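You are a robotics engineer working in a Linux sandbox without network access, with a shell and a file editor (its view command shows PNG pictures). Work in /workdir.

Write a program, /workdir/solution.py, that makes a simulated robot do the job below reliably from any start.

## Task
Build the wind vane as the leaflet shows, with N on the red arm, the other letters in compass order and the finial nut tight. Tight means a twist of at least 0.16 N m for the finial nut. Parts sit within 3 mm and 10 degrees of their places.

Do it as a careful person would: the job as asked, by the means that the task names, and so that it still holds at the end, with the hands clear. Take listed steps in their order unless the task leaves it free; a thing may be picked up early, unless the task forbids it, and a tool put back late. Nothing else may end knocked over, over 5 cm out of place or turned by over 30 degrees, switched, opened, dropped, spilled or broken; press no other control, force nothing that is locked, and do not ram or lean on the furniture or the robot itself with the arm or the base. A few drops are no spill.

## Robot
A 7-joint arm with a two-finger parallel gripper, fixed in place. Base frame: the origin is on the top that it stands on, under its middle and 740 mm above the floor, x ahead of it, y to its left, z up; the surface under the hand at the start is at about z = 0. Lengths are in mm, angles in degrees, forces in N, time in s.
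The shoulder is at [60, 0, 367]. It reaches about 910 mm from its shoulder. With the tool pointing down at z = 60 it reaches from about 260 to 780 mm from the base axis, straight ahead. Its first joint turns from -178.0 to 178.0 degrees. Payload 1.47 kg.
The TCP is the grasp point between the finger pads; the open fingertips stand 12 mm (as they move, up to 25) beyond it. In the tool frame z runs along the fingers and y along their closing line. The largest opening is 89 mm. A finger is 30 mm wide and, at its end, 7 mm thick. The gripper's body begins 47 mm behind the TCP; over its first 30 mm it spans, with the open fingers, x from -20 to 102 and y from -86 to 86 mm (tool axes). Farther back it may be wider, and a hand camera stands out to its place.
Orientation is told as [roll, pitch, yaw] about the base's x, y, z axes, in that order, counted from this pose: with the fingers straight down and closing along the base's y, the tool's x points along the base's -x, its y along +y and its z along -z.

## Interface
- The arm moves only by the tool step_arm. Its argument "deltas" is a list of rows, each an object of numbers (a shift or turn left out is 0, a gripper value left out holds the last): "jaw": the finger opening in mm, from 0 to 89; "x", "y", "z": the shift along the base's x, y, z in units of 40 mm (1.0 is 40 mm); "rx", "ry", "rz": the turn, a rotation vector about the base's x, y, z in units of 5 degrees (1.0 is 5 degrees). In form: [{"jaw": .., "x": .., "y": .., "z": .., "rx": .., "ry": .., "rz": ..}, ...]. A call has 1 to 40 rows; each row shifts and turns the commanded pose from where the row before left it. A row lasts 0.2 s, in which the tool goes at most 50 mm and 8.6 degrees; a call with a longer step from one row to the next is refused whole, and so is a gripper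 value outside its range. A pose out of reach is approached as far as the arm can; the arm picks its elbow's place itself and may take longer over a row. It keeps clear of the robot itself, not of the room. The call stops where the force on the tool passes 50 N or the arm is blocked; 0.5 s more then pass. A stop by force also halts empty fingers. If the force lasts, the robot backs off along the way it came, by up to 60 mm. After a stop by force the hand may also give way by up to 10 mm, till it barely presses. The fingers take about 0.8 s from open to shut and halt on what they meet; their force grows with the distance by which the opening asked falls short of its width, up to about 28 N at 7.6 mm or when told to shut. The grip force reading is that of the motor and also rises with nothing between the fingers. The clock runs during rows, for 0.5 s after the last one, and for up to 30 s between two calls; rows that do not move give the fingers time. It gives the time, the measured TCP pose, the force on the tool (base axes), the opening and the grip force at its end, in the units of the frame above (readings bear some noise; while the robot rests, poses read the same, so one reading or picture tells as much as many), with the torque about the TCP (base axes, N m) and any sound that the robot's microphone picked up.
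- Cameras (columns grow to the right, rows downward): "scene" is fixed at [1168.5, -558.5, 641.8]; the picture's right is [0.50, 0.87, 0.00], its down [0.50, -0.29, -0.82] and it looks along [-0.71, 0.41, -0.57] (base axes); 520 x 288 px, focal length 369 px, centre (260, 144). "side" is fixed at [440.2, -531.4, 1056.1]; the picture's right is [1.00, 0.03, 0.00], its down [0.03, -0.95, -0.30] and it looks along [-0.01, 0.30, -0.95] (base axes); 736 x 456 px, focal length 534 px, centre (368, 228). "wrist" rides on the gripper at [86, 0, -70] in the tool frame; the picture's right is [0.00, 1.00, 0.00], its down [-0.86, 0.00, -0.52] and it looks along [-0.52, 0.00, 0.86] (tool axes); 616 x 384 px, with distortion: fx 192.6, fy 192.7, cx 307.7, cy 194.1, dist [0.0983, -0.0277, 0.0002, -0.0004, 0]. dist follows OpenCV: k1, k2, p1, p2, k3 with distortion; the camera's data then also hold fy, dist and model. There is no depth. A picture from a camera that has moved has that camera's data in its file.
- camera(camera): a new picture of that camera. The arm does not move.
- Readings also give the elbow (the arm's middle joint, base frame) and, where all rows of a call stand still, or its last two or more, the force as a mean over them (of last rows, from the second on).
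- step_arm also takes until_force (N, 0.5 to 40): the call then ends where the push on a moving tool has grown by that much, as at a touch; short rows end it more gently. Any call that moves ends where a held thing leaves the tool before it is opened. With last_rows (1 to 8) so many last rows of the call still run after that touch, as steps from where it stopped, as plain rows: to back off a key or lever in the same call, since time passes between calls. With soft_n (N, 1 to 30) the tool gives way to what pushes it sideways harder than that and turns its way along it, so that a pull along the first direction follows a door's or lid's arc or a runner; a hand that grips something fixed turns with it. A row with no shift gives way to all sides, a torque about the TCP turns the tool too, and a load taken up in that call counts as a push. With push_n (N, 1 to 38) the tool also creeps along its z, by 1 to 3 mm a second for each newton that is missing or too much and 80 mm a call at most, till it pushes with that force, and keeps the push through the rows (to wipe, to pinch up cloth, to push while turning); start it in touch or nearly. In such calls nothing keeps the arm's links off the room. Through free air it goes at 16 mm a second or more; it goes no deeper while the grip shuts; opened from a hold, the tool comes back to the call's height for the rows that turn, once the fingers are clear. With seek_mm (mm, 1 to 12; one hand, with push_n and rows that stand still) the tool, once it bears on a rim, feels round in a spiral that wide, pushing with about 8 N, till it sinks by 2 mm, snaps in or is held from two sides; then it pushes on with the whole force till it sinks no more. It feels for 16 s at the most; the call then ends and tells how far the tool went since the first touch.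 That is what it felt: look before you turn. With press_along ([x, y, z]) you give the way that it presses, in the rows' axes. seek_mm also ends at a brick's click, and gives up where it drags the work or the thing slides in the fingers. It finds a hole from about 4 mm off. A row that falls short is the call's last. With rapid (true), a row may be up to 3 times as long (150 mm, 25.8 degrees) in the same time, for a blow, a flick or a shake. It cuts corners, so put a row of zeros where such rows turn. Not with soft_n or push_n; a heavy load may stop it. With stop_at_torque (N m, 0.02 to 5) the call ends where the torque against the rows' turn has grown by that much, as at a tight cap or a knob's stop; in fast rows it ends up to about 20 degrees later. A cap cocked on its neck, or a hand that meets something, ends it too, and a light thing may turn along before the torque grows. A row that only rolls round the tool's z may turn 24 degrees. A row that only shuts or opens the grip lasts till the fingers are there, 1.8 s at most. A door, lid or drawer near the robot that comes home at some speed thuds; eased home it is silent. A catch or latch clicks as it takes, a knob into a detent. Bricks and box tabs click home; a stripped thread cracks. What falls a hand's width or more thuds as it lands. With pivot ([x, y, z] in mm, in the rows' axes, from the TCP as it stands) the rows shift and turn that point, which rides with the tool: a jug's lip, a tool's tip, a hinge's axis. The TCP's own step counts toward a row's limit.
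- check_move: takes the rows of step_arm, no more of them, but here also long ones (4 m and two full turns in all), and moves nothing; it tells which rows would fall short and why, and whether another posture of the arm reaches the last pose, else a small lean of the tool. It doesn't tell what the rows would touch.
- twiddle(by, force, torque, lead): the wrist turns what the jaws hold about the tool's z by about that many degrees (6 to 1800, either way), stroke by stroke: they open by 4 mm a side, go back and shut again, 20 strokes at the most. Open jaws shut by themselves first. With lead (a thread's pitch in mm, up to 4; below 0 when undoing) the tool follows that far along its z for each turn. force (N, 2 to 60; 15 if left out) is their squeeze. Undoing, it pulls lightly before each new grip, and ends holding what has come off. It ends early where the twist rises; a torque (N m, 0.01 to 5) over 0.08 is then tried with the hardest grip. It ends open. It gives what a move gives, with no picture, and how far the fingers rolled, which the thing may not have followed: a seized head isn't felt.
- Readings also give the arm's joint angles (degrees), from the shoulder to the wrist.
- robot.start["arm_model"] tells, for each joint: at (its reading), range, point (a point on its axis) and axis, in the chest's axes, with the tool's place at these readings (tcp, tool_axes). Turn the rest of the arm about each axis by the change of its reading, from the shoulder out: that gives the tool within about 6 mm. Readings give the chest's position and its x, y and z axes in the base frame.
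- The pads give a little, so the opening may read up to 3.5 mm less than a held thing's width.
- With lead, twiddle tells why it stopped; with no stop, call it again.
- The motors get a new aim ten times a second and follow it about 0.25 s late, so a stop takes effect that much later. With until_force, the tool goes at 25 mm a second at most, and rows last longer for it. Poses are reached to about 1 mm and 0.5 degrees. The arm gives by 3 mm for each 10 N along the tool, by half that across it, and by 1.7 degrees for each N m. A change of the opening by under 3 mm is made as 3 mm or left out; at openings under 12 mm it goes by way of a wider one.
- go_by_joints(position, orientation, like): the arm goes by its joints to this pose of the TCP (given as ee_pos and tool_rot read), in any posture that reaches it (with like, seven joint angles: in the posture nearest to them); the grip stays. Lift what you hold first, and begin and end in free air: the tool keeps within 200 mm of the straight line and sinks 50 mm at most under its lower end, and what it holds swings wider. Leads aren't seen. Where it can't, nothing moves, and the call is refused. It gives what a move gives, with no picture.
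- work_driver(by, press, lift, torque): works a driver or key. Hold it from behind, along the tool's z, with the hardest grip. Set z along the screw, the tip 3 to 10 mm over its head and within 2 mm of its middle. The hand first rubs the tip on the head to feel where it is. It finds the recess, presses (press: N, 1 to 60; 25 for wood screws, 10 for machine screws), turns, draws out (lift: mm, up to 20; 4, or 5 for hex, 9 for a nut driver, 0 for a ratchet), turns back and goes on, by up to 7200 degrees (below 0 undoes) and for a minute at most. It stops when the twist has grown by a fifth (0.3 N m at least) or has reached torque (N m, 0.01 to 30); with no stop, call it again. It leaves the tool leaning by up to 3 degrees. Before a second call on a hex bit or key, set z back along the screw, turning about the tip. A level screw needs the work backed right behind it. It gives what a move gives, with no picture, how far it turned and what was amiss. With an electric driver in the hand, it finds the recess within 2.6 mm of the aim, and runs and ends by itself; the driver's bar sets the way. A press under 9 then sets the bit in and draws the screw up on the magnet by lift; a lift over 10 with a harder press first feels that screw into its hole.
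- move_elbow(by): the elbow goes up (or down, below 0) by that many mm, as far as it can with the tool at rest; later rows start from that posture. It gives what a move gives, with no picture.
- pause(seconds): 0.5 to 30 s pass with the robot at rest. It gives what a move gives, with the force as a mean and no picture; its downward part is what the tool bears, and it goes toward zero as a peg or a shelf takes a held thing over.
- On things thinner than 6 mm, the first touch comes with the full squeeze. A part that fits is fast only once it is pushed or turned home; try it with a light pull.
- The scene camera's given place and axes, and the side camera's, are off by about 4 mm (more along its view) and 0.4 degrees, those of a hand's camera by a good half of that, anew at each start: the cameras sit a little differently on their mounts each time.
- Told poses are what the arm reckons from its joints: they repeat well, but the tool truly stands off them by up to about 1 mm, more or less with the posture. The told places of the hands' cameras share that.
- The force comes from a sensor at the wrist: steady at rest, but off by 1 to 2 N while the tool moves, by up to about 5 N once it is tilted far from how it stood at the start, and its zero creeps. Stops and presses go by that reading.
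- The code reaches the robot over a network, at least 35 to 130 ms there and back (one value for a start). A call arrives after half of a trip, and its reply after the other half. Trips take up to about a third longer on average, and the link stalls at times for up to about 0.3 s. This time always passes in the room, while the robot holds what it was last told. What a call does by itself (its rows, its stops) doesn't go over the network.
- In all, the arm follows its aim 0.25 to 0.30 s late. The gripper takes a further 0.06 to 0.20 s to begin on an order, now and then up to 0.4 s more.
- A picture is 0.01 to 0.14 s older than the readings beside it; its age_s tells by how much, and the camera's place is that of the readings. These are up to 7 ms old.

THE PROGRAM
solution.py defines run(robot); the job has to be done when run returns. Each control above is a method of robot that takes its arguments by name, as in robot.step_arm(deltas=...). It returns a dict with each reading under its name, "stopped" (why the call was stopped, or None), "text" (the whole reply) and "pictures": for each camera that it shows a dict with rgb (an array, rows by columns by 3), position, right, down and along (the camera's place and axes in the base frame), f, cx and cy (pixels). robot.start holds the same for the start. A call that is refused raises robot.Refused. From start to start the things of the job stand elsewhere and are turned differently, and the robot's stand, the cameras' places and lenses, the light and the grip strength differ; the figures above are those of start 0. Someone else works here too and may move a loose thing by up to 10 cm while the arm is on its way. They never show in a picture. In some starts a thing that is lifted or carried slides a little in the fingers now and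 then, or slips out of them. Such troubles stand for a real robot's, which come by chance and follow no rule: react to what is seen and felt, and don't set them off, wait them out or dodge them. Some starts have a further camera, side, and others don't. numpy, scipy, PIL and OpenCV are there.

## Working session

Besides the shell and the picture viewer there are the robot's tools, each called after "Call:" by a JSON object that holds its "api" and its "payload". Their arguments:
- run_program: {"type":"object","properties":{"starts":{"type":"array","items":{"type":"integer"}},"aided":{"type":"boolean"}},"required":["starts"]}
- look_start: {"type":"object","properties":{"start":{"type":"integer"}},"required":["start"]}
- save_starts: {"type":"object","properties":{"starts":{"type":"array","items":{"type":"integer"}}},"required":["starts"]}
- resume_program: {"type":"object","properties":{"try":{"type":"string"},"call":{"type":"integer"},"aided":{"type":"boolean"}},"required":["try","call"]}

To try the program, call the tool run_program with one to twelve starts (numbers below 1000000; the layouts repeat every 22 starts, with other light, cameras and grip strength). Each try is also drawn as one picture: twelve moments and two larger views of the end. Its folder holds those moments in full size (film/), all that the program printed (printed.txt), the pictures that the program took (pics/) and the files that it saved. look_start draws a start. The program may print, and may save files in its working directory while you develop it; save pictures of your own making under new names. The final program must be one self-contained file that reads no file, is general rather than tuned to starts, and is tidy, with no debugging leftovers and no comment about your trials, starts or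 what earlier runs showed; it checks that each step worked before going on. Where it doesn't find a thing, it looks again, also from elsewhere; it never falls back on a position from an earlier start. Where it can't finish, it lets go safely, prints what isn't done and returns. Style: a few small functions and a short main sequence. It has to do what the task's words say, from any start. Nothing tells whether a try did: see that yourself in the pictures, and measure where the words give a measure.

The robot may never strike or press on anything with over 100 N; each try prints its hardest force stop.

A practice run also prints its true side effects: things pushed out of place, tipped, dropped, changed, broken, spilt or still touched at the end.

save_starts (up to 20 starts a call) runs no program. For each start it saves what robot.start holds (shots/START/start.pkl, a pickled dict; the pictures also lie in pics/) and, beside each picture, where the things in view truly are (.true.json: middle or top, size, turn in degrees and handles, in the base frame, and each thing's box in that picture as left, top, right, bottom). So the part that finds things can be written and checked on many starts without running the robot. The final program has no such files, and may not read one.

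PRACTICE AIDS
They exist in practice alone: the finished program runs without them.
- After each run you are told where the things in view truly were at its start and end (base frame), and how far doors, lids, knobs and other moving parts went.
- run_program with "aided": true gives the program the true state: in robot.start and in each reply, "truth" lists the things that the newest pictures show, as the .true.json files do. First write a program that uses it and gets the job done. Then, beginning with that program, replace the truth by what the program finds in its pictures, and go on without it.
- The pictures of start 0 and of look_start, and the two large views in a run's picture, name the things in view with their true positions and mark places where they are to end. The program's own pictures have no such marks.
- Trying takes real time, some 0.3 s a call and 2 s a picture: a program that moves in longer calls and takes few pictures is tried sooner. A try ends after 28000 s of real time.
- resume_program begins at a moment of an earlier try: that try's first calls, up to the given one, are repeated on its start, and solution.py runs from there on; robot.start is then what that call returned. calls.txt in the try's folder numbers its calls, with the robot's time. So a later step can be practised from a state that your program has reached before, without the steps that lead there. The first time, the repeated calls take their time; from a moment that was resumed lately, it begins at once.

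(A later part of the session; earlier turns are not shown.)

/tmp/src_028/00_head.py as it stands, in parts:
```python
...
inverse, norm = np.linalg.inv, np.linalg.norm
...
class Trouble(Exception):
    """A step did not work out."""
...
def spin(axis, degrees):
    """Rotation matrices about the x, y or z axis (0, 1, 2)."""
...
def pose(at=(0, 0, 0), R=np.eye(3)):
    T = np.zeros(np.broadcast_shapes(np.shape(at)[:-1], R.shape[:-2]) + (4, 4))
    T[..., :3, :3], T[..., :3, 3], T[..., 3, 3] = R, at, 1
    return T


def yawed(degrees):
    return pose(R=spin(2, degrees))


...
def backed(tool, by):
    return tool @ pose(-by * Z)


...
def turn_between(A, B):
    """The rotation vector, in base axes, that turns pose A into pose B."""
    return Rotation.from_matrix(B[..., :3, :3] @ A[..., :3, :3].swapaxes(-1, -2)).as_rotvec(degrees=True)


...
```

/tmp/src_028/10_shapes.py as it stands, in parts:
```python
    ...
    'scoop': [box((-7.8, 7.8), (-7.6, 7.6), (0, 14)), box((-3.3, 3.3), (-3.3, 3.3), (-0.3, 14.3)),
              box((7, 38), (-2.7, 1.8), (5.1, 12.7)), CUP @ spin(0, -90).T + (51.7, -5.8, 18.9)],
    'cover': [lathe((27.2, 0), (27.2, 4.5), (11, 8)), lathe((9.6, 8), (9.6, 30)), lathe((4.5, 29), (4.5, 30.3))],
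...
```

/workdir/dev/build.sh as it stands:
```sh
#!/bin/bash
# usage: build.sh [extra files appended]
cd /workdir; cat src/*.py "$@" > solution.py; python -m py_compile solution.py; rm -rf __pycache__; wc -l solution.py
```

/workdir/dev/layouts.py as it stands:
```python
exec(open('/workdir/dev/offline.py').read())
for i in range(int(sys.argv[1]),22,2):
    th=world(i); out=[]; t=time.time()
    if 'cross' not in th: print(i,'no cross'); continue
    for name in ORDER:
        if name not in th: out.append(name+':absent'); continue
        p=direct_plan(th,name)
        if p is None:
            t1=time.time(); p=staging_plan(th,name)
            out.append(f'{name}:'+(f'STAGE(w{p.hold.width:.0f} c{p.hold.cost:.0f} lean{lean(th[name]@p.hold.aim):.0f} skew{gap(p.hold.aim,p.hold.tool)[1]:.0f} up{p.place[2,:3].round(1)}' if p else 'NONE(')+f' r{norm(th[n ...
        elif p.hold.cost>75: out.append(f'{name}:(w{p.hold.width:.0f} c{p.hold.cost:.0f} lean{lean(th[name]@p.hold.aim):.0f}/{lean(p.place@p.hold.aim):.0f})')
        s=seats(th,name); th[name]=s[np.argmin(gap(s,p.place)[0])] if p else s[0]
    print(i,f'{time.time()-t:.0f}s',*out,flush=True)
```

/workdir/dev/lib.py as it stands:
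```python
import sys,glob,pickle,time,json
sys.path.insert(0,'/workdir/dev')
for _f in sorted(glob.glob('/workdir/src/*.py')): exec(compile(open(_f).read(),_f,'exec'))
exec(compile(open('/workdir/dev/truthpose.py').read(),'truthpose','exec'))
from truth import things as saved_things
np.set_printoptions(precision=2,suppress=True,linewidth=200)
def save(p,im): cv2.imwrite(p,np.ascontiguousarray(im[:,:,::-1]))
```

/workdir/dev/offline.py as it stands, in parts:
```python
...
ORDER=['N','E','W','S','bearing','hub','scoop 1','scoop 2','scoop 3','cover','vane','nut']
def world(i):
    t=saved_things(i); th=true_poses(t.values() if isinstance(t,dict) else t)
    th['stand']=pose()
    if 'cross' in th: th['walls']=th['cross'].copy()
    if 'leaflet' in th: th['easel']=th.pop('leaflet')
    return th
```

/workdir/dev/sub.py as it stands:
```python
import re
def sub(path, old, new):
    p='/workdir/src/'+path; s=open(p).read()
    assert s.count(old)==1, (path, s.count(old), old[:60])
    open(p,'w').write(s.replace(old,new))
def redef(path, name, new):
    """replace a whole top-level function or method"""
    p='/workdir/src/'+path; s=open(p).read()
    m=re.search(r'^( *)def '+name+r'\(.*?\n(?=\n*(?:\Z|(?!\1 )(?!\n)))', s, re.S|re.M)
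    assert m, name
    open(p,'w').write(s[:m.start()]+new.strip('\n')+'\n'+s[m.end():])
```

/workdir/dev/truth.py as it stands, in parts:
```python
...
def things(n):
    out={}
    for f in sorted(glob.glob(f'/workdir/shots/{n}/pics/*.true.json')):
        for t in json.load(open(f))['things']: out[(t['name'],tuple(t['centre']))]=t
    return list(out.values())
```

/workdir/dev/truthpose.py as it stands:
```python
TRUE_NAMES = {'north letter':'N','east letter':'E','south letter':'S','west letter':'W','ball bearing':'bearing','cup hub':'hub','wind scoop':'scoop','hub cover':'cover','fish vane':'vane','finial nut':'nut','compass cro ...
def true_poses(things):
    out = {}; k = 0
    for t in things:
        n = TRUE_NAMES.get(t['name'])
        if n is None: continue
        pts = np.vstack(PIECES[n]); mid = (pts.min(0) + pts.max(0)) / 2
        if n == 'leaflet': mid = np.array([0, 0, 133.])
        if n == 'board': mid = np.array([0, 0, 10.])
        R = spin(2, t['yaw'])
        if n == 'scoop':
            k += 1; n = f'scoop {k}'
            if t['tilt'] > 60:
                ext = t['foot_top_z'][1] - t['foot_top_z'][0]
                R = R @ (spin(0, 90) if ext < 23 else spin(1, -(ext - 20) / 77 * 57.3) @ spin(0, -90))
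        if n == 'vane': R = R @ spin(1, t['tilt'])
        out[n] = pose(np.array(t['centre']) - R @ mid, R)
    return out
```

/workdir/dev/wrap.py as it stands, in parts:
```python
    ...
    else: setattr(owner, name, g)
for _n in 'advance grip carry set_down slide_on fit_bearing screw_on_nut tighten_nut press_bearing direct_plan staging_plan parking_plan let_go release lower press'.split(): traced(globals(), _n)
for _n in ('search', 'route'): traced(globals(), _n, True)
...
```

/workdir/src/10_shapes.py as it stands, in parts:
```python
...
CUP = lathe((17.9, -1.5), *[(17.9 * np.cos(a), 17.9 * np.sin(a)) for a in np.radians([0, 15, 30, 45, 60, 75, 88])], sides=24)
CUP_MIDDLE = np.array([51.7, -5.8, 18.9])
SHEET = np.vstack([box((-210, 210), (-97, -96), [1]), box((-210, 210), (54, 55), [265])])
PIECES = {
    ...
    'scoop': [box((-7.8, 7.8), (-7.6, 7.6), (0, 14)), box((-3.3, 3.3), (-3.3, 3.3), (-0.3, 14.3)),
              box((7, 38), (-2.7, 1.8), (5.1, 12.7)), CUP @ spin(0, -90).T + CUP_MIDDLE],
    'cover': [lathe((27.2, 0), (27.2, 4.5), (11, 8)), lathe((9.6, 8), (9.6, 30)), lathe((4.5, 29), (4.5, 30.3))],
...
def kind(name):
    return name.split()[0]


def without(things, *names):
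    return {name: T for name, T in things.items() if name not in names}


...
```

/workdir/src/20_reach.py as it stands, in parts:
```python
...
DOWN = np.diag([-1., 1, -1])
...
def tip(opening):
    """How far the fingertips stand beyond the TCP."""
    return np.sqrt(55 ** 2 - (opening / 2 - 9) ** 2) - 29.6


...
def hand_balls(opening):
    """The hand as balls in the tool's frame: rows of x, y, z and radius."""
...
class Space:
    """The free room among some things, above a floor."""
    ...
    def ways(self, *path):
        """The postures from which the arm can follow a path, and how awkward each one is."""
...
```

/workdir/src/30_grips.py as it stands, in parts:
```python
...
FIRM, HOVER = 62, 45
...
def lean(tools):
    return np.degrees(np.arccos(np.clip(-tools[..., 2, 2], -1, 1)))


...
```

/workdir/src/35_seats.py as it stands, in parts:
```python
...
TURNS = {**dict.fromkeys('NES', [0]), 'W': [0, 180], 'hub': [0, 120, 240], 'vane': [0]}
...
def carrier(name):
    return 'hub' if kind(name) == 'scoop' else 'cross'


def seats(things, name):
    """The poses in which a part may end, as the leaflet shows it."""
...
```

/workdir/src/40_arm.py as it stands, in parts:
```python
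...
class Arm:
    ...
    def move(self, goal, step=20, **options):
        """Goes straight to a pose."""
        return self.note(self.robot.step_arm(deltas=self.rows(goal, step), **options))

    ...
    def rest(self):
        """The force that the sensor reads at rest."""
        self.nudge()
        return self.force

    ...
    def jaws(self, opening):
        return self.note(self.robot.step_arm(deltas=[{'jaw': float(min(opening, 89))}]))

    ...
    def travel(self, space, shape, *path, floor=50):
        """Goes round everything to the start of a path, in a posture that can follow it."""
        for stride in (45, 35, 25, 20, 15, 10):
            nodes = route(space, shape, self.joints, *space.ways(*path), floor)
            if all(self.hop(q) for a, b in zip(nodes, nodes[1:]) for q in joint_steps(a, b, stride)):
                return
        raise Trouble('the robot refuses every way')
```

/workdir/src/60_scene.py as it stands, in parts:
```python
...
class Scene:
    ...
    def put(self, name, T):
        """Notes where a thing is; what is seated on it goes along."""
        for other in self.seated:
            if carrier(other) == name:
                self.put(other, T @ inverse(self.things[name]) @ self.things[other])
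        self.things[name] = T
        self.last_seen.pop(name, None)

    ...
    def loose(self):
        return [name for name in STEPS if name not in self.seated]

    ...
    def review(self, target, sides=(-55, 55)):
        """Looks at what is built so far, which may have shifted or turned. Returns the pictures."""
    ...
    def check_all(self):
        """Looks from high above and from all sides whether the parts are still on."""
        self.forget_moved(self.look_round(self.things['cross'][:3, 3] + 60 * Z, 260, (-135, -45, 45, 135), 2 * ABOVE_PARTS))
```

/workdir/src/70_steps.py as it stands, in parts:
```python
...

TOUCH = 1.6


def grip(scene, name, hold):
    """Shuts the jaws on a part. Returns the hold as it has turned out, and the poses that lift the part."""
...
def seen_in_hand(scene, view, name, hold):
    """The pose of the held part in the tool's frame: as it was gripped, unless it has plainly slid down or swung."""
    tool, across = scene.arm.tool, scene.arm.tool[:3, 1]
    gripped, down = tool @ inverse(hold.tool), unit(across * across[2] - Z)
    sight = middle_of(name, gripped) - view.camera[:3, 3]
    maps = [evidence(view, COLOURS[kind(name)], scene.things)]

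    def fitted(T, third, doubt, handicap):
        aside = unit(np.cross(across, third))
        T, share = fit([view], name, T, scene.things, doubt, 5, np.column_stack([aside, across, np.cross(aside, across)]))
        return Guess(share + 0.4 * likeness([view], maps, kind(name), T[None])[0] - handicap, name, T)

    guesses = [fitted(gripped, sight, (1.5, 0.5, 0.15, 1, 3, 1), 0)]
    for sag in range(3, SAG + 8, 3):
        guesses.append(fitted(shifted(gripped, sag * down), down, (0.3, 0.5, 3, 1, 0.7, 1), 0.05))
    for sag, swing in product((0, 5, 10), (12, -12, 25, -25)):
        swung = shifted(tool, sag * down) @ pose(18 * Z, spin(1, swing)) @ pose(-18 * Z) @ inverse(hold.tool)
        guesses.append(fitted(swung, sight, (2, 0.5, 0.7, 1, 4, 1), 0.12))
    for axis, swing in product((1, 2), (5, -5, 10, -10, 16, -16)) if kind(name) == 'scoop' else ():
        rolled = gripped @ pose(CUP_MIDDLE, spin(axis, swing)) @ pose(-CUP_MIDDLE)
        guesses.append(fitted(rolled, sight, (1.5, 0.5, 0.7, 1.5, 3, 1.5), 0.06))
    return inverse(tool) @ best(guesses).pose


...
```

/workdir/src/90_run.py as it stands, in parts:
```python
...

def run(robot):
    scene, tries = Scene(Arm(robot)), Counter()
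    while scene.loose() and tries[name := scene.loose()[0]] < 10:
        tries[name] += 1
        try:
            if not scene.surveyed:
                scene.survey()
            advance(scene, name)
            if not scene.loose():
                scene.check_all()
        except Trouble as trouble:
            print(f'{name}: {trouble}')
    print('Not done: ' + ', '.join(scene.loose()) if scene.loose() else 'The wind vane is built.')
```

```bash
cd /workdir && python - <<'EOF'
import sys; sys.path.insert(0,'dev')
from sub import *
sub('src/70_steps.py', """    for axis, swing in product((1, 2), (5, -5, 10, -10, 16, -16)) if kind(name) == 'scoop' else ():
        rolled = gripped @ pose(CUP_MIDDLE, spin(axis, swing)) @ pose(-CUP_MIDDLE)
        guesses.append(fitted(rolled, sight, (1.5, 0.5, 0.7, 1.5, 3, 1.5), 0.06))
""", "")
sub('src/10_shapes.py', "CUP_MIDDLE = np.array([51.7, -5.8, 18.9])\n", "")
sub('src/10_shapes.py', "CUP @ spin(0, -90).T + CUP_MIDDLE]", "CUP @ spin(0, -90).T + (51.7, -5.8, 18.9)]")
open('src/70_steps.py','a').write('''

def stray_turn(things, name):
    """By how much a part that spins on the mast has to turn to stand as in the leaflet."""
    return min(turn_between(things[name], seats(things, name))[:, 2], key=abs)


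def turning_path(scene, name):
    """Tool poses that go down astride a cup of the hub, or the vane's arrow, take it round to its place and go up."""
    T, riders = scene.things[name], [other for other in scene.seated if carrier(other) == name]
    at, opening = ASTRIDE[name]
    tools = [scene.things[part] @ pose(at + tip(opening) * Z, spin(2, yaw) @ DOWN) for part in riders or [name] for yaw in (0, 180)]
    turns = T @ yawed(np.linspace(0, stray_turn(scene.things, name), 7)) @ inverse(T)
    paths = [[backed(tool, HOVER), *turns @ tool, backed(turns[-1] @ tool, HOVER)] for tool in tools]
    space = Space(without(scene.things, name, *riders))
    costs = [min(space.ways(*path)[1], default=np.inf) if room > 3 else np.inf
             for path in paths for room in [min(space.room(np.array(path), hand_balls(opening)).min(),
                                                Space(scene.things).room(path[1], hand_balls(opening)) + 2)]]
    if min(costs) == np.inf:
        raise Trouble(f'no room to turn the {name}')
    return paths[np.argmin(costs)]


def turn_back(scene, name):
    """Turns the hub or the vane to stand as in the leaflet."""
    arm, opening, path = scene.arm, ASTRIDE[name][1], turning_path(scene, name)
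    arm.jaws(opening)
    arm.travel(Space(scene.things), hand_balls(opening), *path)
    for goal in path[1:-1]:
        if arm.move(goal, 4, until_force=2.5):
            break
    arm.rest()
    arm.move(backed(arm.tool, HOVER), 6, until_force=6)
    scene.put(name, scene.things[name] @ yawed(turn_between(path[1], arm.tool)[2]))
    scene.review(scene.things[name][:3, 3] + 20 * Z)
''')
sub('src/70_steps.py', "TOUCH = 1.6\n", """TOUCH = 1.6
# Where the fingertips go astride a scoop or the vane to turn it about the mast, and their opening.
ASTRIDE = {'hub': (np.array([52, 2.4, 14]), 27), 'vane': (np.array([50, 0, 6]), 12)}
""")
EOF
grep -n "yaw on cross" runs/032_start5/log.txt | tail -3; for s in 24 2 16 5 12 23; do echo $s; grep "spin hub" runs/032_start$s/log.txt | tail -1; done; tail -3 runs/032_start5/calls.txt; ls runs/032_start5
```

```text
585: 1302     spin vane [ 0.1 -0.5 -0.1] err[2.1 0.  0.6][ 0. -1. -0.] yaw on cross -0
626: 1560      spin hub [ 0.   0.  -0.6] err[0.5 0.1 1.2][ 0. -1.] yaw on cross -8
627: 1560      spin vane [ 0.1 -0.3  0. ] err[2.7 0.  0.4][ 0. -1. -0.] yaw on cross -0
24
 1805      spin hub [0.1 0.  0.5] err[ 0.4 -0.8  0.7][1. 1.] yaw on cross 109
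2
 2046      spin hub [ 0.   0.  -0.8] err[ 0.1 -0.3  0.4][ 1. -0.] yaw on cross 29
16
 1861      spin hub [-0.   0.   0.9] err[-0.1  0.4  0.9][0. 1.] yaw on cross 125
5
 1560      spin hub [ 0.   0.  -0.6] err[0.5 0.1 1.2][ 0. -1.] yaw on cross -8
12
 1522      spin hub [ 0.   0.1 -0.1] err[0.9 0.5 0.9][0. 1.] yaw on cross -123
23
 1905      spin hub [ 0.   0.1 -0.3] err[-0.6  1.1  1.9][0. 1.] yaw on cross -30
836 1585.5 s go_by_joints
837 1587.6 s go_by_joints
838 1587.9 s camera
calls.txt
film
film.png
log.txt
pics
printed.txt
solution.py
states.pklTraceback (most recent call last):
  File "<stdin>", line 3, in <module>
  File "/workdir/dev/sub.py", line 3, in sub
    p='/workdir/src/'+path; s=open(p).read()
                              ~~~~^^^
FileNotFoundError: [Errno 2] No such file or directory: '/workdir/src/src/70_steps.py'
```

```bash
cd /workdir && cat dev/offline.py dev/replay.py dev/smoke.py
```

```text
exec(open('/workdir/dev/lib.py').read())
ORDER=['N','E','W','S','bearing','hub','scoop 1','scoop 2','scoop 3','cover','vane','nut']
def world(i):
    t=saved_things(i); th=true_poses(t.values() if isinstance(t,dict) else t)
    th['stand']=pose()
    if 'cross' in th: th['walls']=th['cross'].copy()
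    if 'leaflet' in th: th['easel']=th.pop('leaflet')
    return th
exec(open('/workdir/dev/data.py').read())
import os
class Run:
    def __init__(s,name):
        s.dir=f'/workdir/runs/{name}'; s.states=pickle.load(open(s.dir+'/states.pkl','rb'))
        for x in s.states:
            if 'leaflet' in x['things']: x['things']['easel']=x['things'].pop('leaflet')
        s.by={x['n']:x for x in s.states if x['n']}
        s.files=sorted(glob.glob(s.dir+'/pics/*_wrist.json'),key=lambda f:int(os.path.basename(f).split('_')[0]))[1:]
        s.cal=Calibration(*s.states[-1]['cal']) if 'cal' in s.states[-1] else Calibration(error=s.states[-1]['error'])
    def view(s,n):
        st=s.by[n]; f=s.files[n-1]; p=json.load(open(f))
        assert norm(np.subtract(p['position'],st['position']))<.2,(p['position'],st['position'])
        p['rgb']=np.ascontiguousarray(cv2.imread(f[:-4]+'png')[:,:,::-1])
        rd=st.get('readings') or {'ee_pos':st['tool'][:3,3],'tool_rot':Rotation.from_matrix(st['tool'][:3,:3]@DOWN).as_euler('xyz',degrees=True),'joint angles':st['joints'],'gripper_width':st['opening']}
        v=View(p,rd,s.cal); v.n=n; return v
    def recal(s):
        first=[x for x in s.states if not x['n']][0]; N=max(x['n'] for x in s.states if x['n'] and x['clock']<=first['clock'])
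        s.cal=Calibration()
        T,s.cal=calibrate([s.view(n) for n in range(1,N+1)],'cross',s.by[N]['things']['cross'],s.by[N]['things']); return N,T
    def truth(s,n): return true_poses(s.by[n]['truth'] or [])
    def full(s,n,names=None,scale=.7):
        v=s.view(n); im=np.uint8(255*(v.rgb/255)**.75); th=s.by[n]['things']
        for k,T in th.items():
            if names and k in names:
                for p in v.project(apply(T,v.outline(k,T,th)[:,0])): cv2.circle(im,tuple((p*16).astype(int).tolist()),10,(255,0,255),-1,cv2.LINE_AA,4)
        return cv2.resize(im,None,fx=scale,fy=scale,interpolation=cv2.INTER_AREA)
    def at(s,clock): return [x for x in s.states if not x['n'] and x['clock']<=clock+1][-1]
# runs the start of solution.py against a kinematic stand-in that replays pictures; only catches plain errors
import pickle,sys,os; os.chdir('/tmp')
exec(open('/workdir/solution.py').read())
class Bot:
    class Refused(Exception): pass
    def __init__(s): s.start=pickle.load(open('/workdir/shots/0/start.pkl','rb')); s.r=dict(s.start,stopped=None); s.n=0; s.start['stopped']=None
    def step_arm(s,**k): return s.r
    def go_by_joints(s,position,orientation,like):
        s.n+=1
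        if s.n>40: raise SystemExit('smoke ok')
        s.r=dict(s.r,ee_pos=position,tool_rot=orientation,**{'joint angles':like}); return s.r
    def camera(s,camera): return s.start
run(Bot())
```

```bash
cd /workdir && python - <<'EOF'
import sys; sys.path.insert(0,'dev')
from sub import *
sub('70_steps.py', """    for axis, swing in product((1, 2), (5, -5, 10, -10, 16, -16)) if kind(name) == 'scoop' else ():
        rolled = gripped @ pose(CUP_MIDDLE, spin(axis, swing)) @ pose(-CUP_MIDDLE)
        guesses.append(fitted(rolled, sight, (1.5, 0.5, 0.7, 1.5, 3, 1.5), 0.06))
""", "")
sub('10_shapes.py', "CUP_MIDDLE = np.array([51.7, -5.8, 18.9])\n", "")
sub('10_shapes.py', "CUP @ spin(0, -90).T + CUP_MIDDLE]", "CUP @ spin(0, -90).T + (51.7, -5.8, 18.9)]")
open('src/70_steps.py','a').write('''

def stray_turn(things, name):
    """By how much the hub or the vane has to turn on the mast to stand as in the leaflet."""
    return min(turn_between(things[name], seats(things, name))[:, 2], key=abs)


def turning_path(scene, name):
    """Tool poses that go down astride a cup or the vane's arrow, take it round to its place and go up."""
    things, (at, opening) = scene.things, ASTRIDE[name]
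    riders = [other for other in scene.seated if carrier(other) == name] or [name]
    turns = things[name] @ yawed(np.linspace(0, stray_turn(things, name), 7)) @ inverse(things[name])
    now, later, hand, found = Space(things), Space(without(things, name, *riders)), hand_balls(opening), []
    for rider, yaw, tilt in product(riders, (0, 180), (0, 15, -15)):
        tool = backed(things[rider] @ pose(at, spin(2, yaw) @ DOWN @ spin(1, tilt)), tip(opening))
        path = [backed(tool, HOVER), *turns @ tool, backed(turns[-1] @ tool, HOVER)]
        if now.room(np.array(path[:2]), hand).min() > 1 and later.room(np.array(path), hand).min() > 4:
            found += [(cost + abs(tilt), path) for cost in sorted(later.ways(*path)[1])[:1]]
    if not found:
        raise Trouble(f'no room to turn the {name}')
    return min(found, key=lambda option: option[0])[1]


def turn_back(scene, name):
    """Turns the hub or the vane, which spin freely, to stand as in the leaflet."""
    arm, opening, path = scene.arm, ASTRIDE[name][1], turning_path(scene, name)
    arm.jaws(opening)
    arm.travel(Space(scene.things), hand_balls(opening), *path)
    for goal in path[1:-1]:
        if arm.move(goal, 4, until_force=2.5):
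            break
    arm.rest()
    arm.move(backed(arm.tool, HOVER), 6, until_force=6)
    scene.put(name, scene.things[name] @ yawed(turn_between(path[1], arm.tool)[2]))
    scene.review(scene.things[name][:3, 3] + 20 * Z)
''')
sub('70_steps.py', "TOUCH = 1.6\n", """TOUCH = 1.6
# Where the fingertips go astride a scoop or the vane to turn it about the mast, and their opening.
ASTRIDE = {'hub': ((52, 2.4, 14), 27), 'vane': ((50, 0, 6), 12)}
""")
sub('90_run.py', """def run(robot):""", """def finish(scene):
    \"\"\"Sets the hub and the vane as the leaflet shows them, and looks whether all is still on.\"\"\"
    for name in ('hub', 'vane') * 2:
        if not scene.loose() and abs(stray_turn(scene.things, name)) > 5:
            with suppress(Trouble):
                turn_back(scene, name)
    scene.check_all()


def run(robot):""")
sub('90_run.py', "                scene.check_all()\n        except", "                finish(scene)\n        except")
EOF
cat > dev/turns.py <<'EOF'
exec(open('/workdir/dev/offline.py').read())
import types,time
for i in range(22):
    w=world(i); 
    if 'cross' not in w: print(i,'no cross'); continue
    th={k:w[k] for k in ('cross','stand','walls','easel','board','rest') if k in w}; seated=[]
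    res=[]
    for hub,vane in ((35,0),(-50,0),(12,0),(0,25),(0,-60),(0,170)):
        t=dict(th); seated=[]
        for n in ORDER:
            t[n]=seats(t,n)[0]; seated.append(n)
            if n=='hub': t[n]=t[n]@yawed(hub)
            if n=='vane': t[n]=t[n]@yawed(vane)
        sc=types.SimpleNamespace(things=t,seated=seated)
        try: p=turning_path(sc,'hub' if hub else 'vane'); res.append('ok%2.0f'%lean(p[1]))
        except Trouble as e: res.append('FAIL')
    print(i,res)
EOF
time OMP_NUM_THREADS=1 python dev/turns.py
```

```text
0 ['ok 0', 'ok15', 'ok 0', 'ok 0', 'ok 0', 'ok 0']
1 ['ok 0', 'ok15', 'ok 0', 'ok 0', 'ok 0', 'ok 0']
2 ['ok 0', 'ok15', 'ok 0', 'ok 0', 'ok 0', 'ok 0']
3 ['ok 0', 'ok15', 'ok 0', 'ok 0', 'ok 0', 'ok 0']
4 ['ok 0', 'ok15', 'ok 0', 'ok 0', 'ok 0', 'ok 0']
5 ['ok 0', 'ok15', 'ok 0', 'ok 0', 'ok 0', 'ok15']
6 ['ok 0', 'FAIL', 'ok 0', 'ok 0', 'ok 0', 'ok15']
7 ['ok 0', 'ok15', 'ok 0', 'ok 0', 'ok 0', 'ok 0']
8 ['ok 0', 'ok15', 'ok 0', 'ok 0', 'ok 0', 'ok 0']
9 ['ok 0', 'ok15', 'ok 0', 'ok 0', 'ok 0', 'ok 0']
10 ['ok 0', 'ok15', 'ok 0', 'ok 0', 'ok 0', 'ok15']
11 ['ok 0', 'ok15', 'ok 0', 'ok 0', 'ok 0', 'ok15']
12 ['ok 0', 'ok15', 'ok 0', 'ok 0', 'ok 0', 'ok 0']
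13 ['ok 0', 'ok15', 'ok 0', 'ok 0', 'ok 0', 'ok 0']
14 ['ok 0', 'ok15', 'ok 0', 'ok 0', 'ok 0', 'ok 0']
15 ['ok 0', 'ok15', 'ok 0', 'ok 0', 'ok 0', 'ok 0']
16 ['ok 0', 'ok15', 'ok 0', 'ok 0', 'ok 0', 'ok 0']
17 ['ok 0', 'ok15', 'ok 0', 'ok 0', 'ok 0', 'ok15']
18 ['ok 0', 'ok15', 'ok 0', 'ok 0', 'ok 0', 'ok 0']
19 no cross
20 ['ok 0', 'ok15', 'ok 0', 'ok 0', 'ok 0', 'ok 0']
21 ['ok 0', 'ok15', 'ok 0', 'ok 0', 'ok 0', 'ok 0']
real	0m43.384s
user	0m42.194s
sys	0m0.310s
```

```bash
cd /workdir && cat > dev/inject.py <<'EOF'
_dp = direct_plan
def direct_plan(things, name):
    TURNS['vane'] = [25]
    try: return _dp(things, name)
    finally: TURNS['vane'] = [0]
EOF
python - <<'EOF'
p='/workdir/dev/wrap.py'; s=open(p).read()
s=s.replace("let_go release lower press'.split()","let_go release lower press turn_back'.split()")
open(p,'w').write(s)
EOF
dev/build.sh dev/truthpose.py dev/wrap.py dev/inject.py && OMP_NUM_THREADS=1 python dev/smoke.py; (OMP_NUM_THREADS=1 timeout 500 python dev/layouts.py 0 > /tmp/l0.txt 2>&1 &  OMP_NUM_THREADS=1 timeout 500 python dev/layouts.py 1 > /tmp/l1.txt 2>&1; wait); cut -c1-200 /tmp/l0.txt /tmp/l1.txt | head -40
```

```text
1905 solution.py
0 30s scoop 3:STAGE(w14 c6 lean4 skew0 up[ 0. -1.  0.] r732 2s) nut:STAGE(w28 c19 lean20 skew0 up[0. 0. 1.] r813 2s)
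2 16s S:STAGE(w30 c51 lean40 skew0 up[0. 0. 1.] r895 2s) scoop 3:STAGE(w14 c6 lean4 skew0 up[ 0. -1.  0.] r459 2s)
4 17s scoop 1:STAGE(w14 c6 lean4 skew0 up[ 0. -1.  0.] r326 4s) scoop 3:(w36 c88 lean70/20)
6 16s E:STAGE(w5 c17 lean30 skew0 up[0. 0. 1.] r193 3s) scoop 3:(w36 c97 lean60/30)
8 13s scoop 2:STAGE(w36 c25 lean30 skew0 up[ 0. -1.  0.] r810 2s) scoop 3:STAGE(w14 c17 lean14 skew0 up[ 0. -1.  0.] r788 2s)
10 13s scoop 3:STAGE(w14 c6 lean4 skew0 up[ 0. -1.  0.] r737 1s) nut:STAGE(w28 c19 lean20 skew0 up[0. 0. 1.] r825 2s)
12 9s scoop 3:(w36 c91 lean70/20)
14 11s N:STAGE(w5 c85 lean50 skew18 up[0. 0. 1.] r893 2s) scoop 3:(w36 c86 lean60/30)
16 12s scoop 2:STAGE(w36 c179 lean60 skew0 up[ 0.9 -0.4  0. ] r833 0s) scoop 3:STAGE(w14 c16 lean14 skew0 up[ 0. -1.  0.] r783 2s)
18 14s scoop 1:STAGE(w14 c6 lean4 skew0 up[ 0. -1.  0.] r685 4s) scoop 2:STAGE(w14 c6 lean4 skew0 up[ 0. -1.  0.] r773 1s)
20 12s scoop 1:STAGE(w14 c13 lean4 skew0 up[ 0. -1.  0.] r296 2s)
1 37s scoop 2:STAGE(w14 c7 lean6 skew0 up[ 0. -1.  0.] r313 7s) scoop 3:STAGE(w14 c6 lean4 skew0 up[ 0. -1.  0.] r363 3s)
3 23s scoop 2:STAGE(w14 c6 lean4 skew0 up[ 0. -1.  0.] r309 4s) scoop 3:STAGE(w14 c6 lean4 skew0 up[ 0. -1.  0.] r637 3s) nut:STAGE(w28 c13 lean10 skew0 up[0. 0. 1.] r238 4s)
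5 15s scoop 3:STAGE(w14 c6 lean4 skew0 up[ 0. -1.  0.] r712 2s)
7 13s scoop 3:(w36 c85 lean50/40)
9 22s scoop 2:STAGE(w14 c16 lean4 skew0 up[ 0. -1.  0.] r378 7s) scoop 3:STAGE(w14 c6 lean4 skew0 up[ 0. -1.  0.] r365 5s)
11 16s scoop 1:STAGE(w14 c49 lean60 skew0 up[-0.9 -0.4  0. ] r701 1s) scoop 2:STAGE(w36 c72 lean10 skew0 up[ 0. -1.  0.] r301 3s)
13 14s scoop 2:(w36 c114 lean19/72) scoop 3:STAGE(w36 c16 lean20 skew0 up[ 0. -1.  0.] r263 2s) nut:STAGE(w28 c30 lean40 skew0 up[0. 0. 1.] r180 2s)
15 15s scoop 3:STAGE(w14 c6 lean4 skew0 up[ 0. -1.  0.] r312 5s)
17 17s scoop 3:STAGE(w14 c6 lean4 skew0 up[ 0. -1.  0.] r738 1s)
19 no cross
21 14s scoop 3:STAGE(w36 c20 lean20 skew0 up[ 0. -1.  0.] r793 1s) nut:STAGE(w28 c24 lean30 skew0 up[0. 0. 1.] r845 1s)smoke ok
```

Call:
{"api": "run_program", "payload": {"starts": [4,14,47,50], "aided": true}}

```text
start 4: the program ran to its end; ended at 2181 s after 1171 calls; force stops 0; side effects: none; picture: runs/033_start4/film.png
truly, at the start (base frame, mm): north letter middle [650.0, 354.0, 27.0], turned 2.0 degrees; east letter middle [598.0, 483.0, 27.0], turned 133.0 degrees; south letter middle [491.0, 523.0, 27.0], turned -99.0 degrees; west letter middle [684.0, 401.0, 27.0], turned -60.0 degrees; ball bearing middle [425.0, 101.0, 5.0], turned 6.0 degrees; cup hub middle [582.0, 558.0, 11.0], turned 114.0 degrees; wind scoop middle [290.0, -3.0, 9.0], turned 146.0 degrees; wind scoop middle [306.0, 102.0, 30.0], turned 170.0 degrees; wind scoop middle [208.0, 45.0, 9.0], turned -137.0 degrees; hub cover middle [452.0, 27.0, 15.0], turned -79.0 degrees; fish vane middle [287.0, 347.0, 32.0], turned 42.0 degrees; finial nut middle [284.0, 262.0, 14.0], turned 68.0 degrees; cup board middle [256.0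, 134.0, 10.0], turned -128.0 degrees; leaflet middle [755.0, 64.0, 133.0], turned -136.0 degrees; compass cross middle [484.0, 293.0, 73.0], turned -135.0 degrees
truly, at the end (base frame, mm): north letter middle [558.0, 219.0, 41.0], turned -135.0 degrees; east letter middle [410.0, 219.0, 41.0], turned -135.0 degrees; south letter middle [410.0, 368.0, 41.0], turned -135.0 degrees; west letter middle [559.0, 368.0, 41.0], turned 45.0 degrees; ball bearing middle [484.0, 293.0, 55.0], turned -6.0 degrees; cup hub middle [484.0, 293.0, 71.0], turned -6.0 degrees; wind scoop middle [528.0, 315.0, 85.0], turned 24.0 degrees; wind scoop middle [447.0, 323.0, 86.0], turned 136.0 degrees; wind scoop middle [482.0, 245.0, 85.0], turned -96.0 degrees; hub cover middle [485.0, 293.0, 97.0], turned -55.0 degrees; fish vane middle [491.0, 301.0, 132.0], turned -132.0 degrees; finial nut middle [484.0, 293.0, 148.0], turned 88.0 degrees; compass cross middle [484.0, 293.0, 73.0], turned -135.0 degrees; leaflet middle [755.0, 64.0, 133.0], turned -136.0 degrees; vane rest middle [306.0, 389.0, 12.0], turned -133.0 degrees; cup board middle [256.0, 134.0, 10.0], turned -128.0 degrees
scoop 1: it is not where it was
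scoop 1: it is not where it was
scoop 1: the hand cannot get at it
scoop 1: the hand cannot get at it
scoop 1: the hand cannot get at it
scoop 1: the hand cannot get at it
scoop 1: the hand cannot get at it
scoop 1: the hand cannot get at it
scoop 2: it does not go on
The wind vane is built.

start 14: the program ran to its end; ended at 1680 s after 937 calls; force stops 0; side effects: none; picture: runs/033_start14/film.png
truly, at the start (base frame, mm): north letter middle [892.0, 46.0, 27.0], turned -133.0 degrees; east letter middle [803.0, -110.0, 27.0], turned 113.0 degrees; south letter middle [583.0, -235.0, 27.0], turned -26.0 degrees; west letter middle [724.0, 95.0, 27.0], turned -174.0 degrees; ball bearing middle [777.0, 98.0, 5.0], turned -109.0 degrees; cup hub middle [722.0, -164.0, 11.0], turned -167.0 degrees; wind scoop middle [283.0, 91.0, 9.0], turned 33.0 degrees; wind scoop middle [272.0, 12.0, 17.0], turned -22.0 degrees; wind scoop middle [353.0, -214.0, 9.0], turned 142.0 degrees; hub cover middle [233.0, -203.0, 15.0], turned 68.0 degrees; fish vane middle [425.0, 135.0, 32.0], turned 0.0 degrees; finial nut middle [323.0, -332.0, 14.0], turned 158.0 degrees; vane rest middle [512.0, 155.0, 12.0], turned -178.0 degrees; cup board middle [308.0, -30.0, 10.0], turned 148.0 degrees; compass cross middle [550.0, -35.0, 73.0], turned -180.0 degrees
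truly, at the end (base frame, mm): north letter middle [550.0, -140.0, 41.0], turned -180.0 degrees; east letter middle [445.0, -35.0, 41.0], turned 179.0 degrees; south letter middle [550.0, 70.0, 41.0], turned 180.0 degrees; west letter middle [654.0, -35.0, 41.0], turned 0.0 degrees; ball bearing middle [550.0, -35.0, 55.0], turned 93.0 degrees; cup hub middle [550.0, -35.0, 71.0], turned 52.0 degrees; wind scoop middle [506.0, -55.0, 85.0], turned -158.0 degrees; wind scoop middle [591.0, -60.0, 85.0], turned -33.0 degrees; wind scoop middle [551.0, 14.0, 85.0], turned 88.0 degrees; hub cover middle [549.0, -35.0, 97.0], turned 144.0 degrees; fish vane middle [561.0, -34.0, 132.0], turned -176.0 degrees; finial nut middle [550.0, -35.0, 148.0], turned -135.0 degrees; compass cross middle [550.0, -35.0, 73.0], turned -180.0 degrees; leaflet middle [667.0, -375.0, 133.0], turned -178.0 degrees; vane rest middle [512.0, 155.0, 12.0], turned -178.0 degrees; cup board middle [308.0, -30.0, 10.0], turned 148.0 degrees
The wind vane is built.

start 47: the program ran to its end; ended at 1594 s after 895 calls; force stops 0; side effects: none; picture: runs/033_start47/film.png
truly, at the start (base frame, mm): north letter middle [683.0, -309.0, 27.0], turned 146.0 degrees; east letter middle [762.0, -65.0, 27.0], turned -122.0 degrees; south letter middle [776.0, -224.0, 27.0], turned 46.0 degrees; west letter middle [702.0, -96.0, 27.0], turned 84.0 degrees; ball bearing middle [778.0, 10.0, 5.0], turned 37.0 degrees; cup hub middle [804.0, -153.0, 11.0], turned -160.0 degrees; wind scoop middle [315.0, -128.0, 21.0], turned -47.0 degrees; wind scoop middle [289.0, 24.0, 9.0], turned 94.0 degrees; wind scoop middle [577.0, -282.0, 9.0], turned 23.0 degrees; hub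 cover middle [230.0, -341.0, 15.0], turned 62.0 degrees; fish vane middle [516.0, 71.0, 20.0], turned -174.0 degrees; finial nut middle [132.0, -198.0, 14.0], turned -179.0 degrees; cup board middle [298.0, -187.0, 10.0], turned 171.0 degrees; leaflet middle [568.0, -468.0, 133.0], turned 177.0 degrees
truly, at the end (base frame, mm): north letter middle [549.0, -240.0, 41.0], turned 180.0 degrees; east letter middle [444.0, -135.0, 41.0], turned 180.0 degrees; south letter middle [549.0, -30.0, 41.0], turned -179.0 degrees; west letter middle [654.0, -135.0, 41.0], turned 0.0 degrees; ball bearing middle [549.0, -135.0, 55.0], turned -141.0 degrees; cup hub middle [550.0, -135.0, 71.0], turned 179.0 degrees; wind scoop middle [549.0, -87.0, 85.0], turned 89.0 degrees; wind scoop middle [592.0, -158.0, 85.0], turned -31.0 degrees; wind scoop middle [508.0, -160.0, 85.0], turned -151.0 degrees; hub cover middle [549.0, -135.0, 97.0], turned 54.0 degrees; fish vane middle [560.0, -134.0, 132.0], turned -177.0 degrees; finial nut middle [549.0, -135.0, 148.0], turned -98.0 degrees; compass cross middle [549.0, -135.0, 73.0], turned 180.0 degrees; leaflet middle [568.0, -468.0, 133.0], turned 177.0 degrees; vane rest middle [540.0, 27.0, 12.0], turned 179.0 degrees; cup board middle [298.0, -187.0, 10.0], turned 171.0 degrees
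The wind vane is built.

start 50: the program ran to its end; ended at 1798 s after 967 calls; force stops 0; side effects: none; picture: runs/033_start50/film.png
truly, at the start (base frame, mm): north letter middle [46.0, -178.0, 27.0], turned -127.0 degrees; east letter middle [189.0, -40.0, 27.0], turned -161.0 degrees; south letter middle [192.0, -377.0, 27.0], turned -49.0 degrees; west letter middle [259.0, 65.0, 27.0], turned 51.0 degrees; ball bearing middle [488.0, -129.0, 5.0], turned -50.0 degrees; cup hub middle [403.0, -41.0, 11.0], turned 58.0 degrees; wind scoop middle [573.0, -427.0, 9.0], turned 43.0 degrees; wind scoop middle [652.0, -416.0, 9.0], turned 106.0 degrees; wind scoop middle [446.0, -359.0, 14.0], turned 121.0 degrees; hub cover middle [730.0, -331.0, 15.0], turned -134.0 degrees; fish vane middle [355.0, -445.0, 20.0], turned 124.0 degrees; finial nut middle [614.0, -348.0, 14.0], turned 87.0 degrees; leaflet middle [619.0, -29.0, 133.0], turned -49.0 degrees; compass cross middle [343.0, -223.0, 73.0], turned -45.0 degrees; cup board middle [488.0, -413.0, 10.0], turned -45.0 degrees
truly, at the end (base frame, mm): north letter middle [417.0, -148.0, 41.0], turned -44.0 degrees; east letter middle [417.0, -297.0, 41.0], turned -45.0 degrees; south letter middle [269.0, -297.0, 41.0], turned -44.0 degrees; west letter middle [269.0, -149.0, 41.0], turned -44.0 degrees; ball bearing middle [343.0, -223.0, 55.0], turned 100.0 degrees; cup hub middle [343.0, -223.0, 71.0], turned -53.0 degrees; wind scoop middle [388.0, -240.0, 85.0], turned -23.0 degrees; wind scoop middle [335.0, -175.0, 85.0], turned 97.0 degrees; wind scoop middle [307.0, -256.0, 85.0], turned -137.0 degrees; hub cover middle [343.0, -223.0, 97.0], turned 146.0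 degrees; fish vane middle [334.0, -216.0, 132.0], turned -41.0 degrees; finial nut middle [343.0, -223.0, 148.0], turned 97.0 degrees; compass cross middle [343.0, -223.0, 73.0], turned -45.0 degrees; vane rest middle [223.0, -343.0, 12.0], turned -45.0 degrees; cup board middle [488.0, -413.0, 10.0], turned -45.0 degrees; leaflet middle [619.0, -29.0, 133.0], turned -49.0 degrees
The wind vane is built.
```

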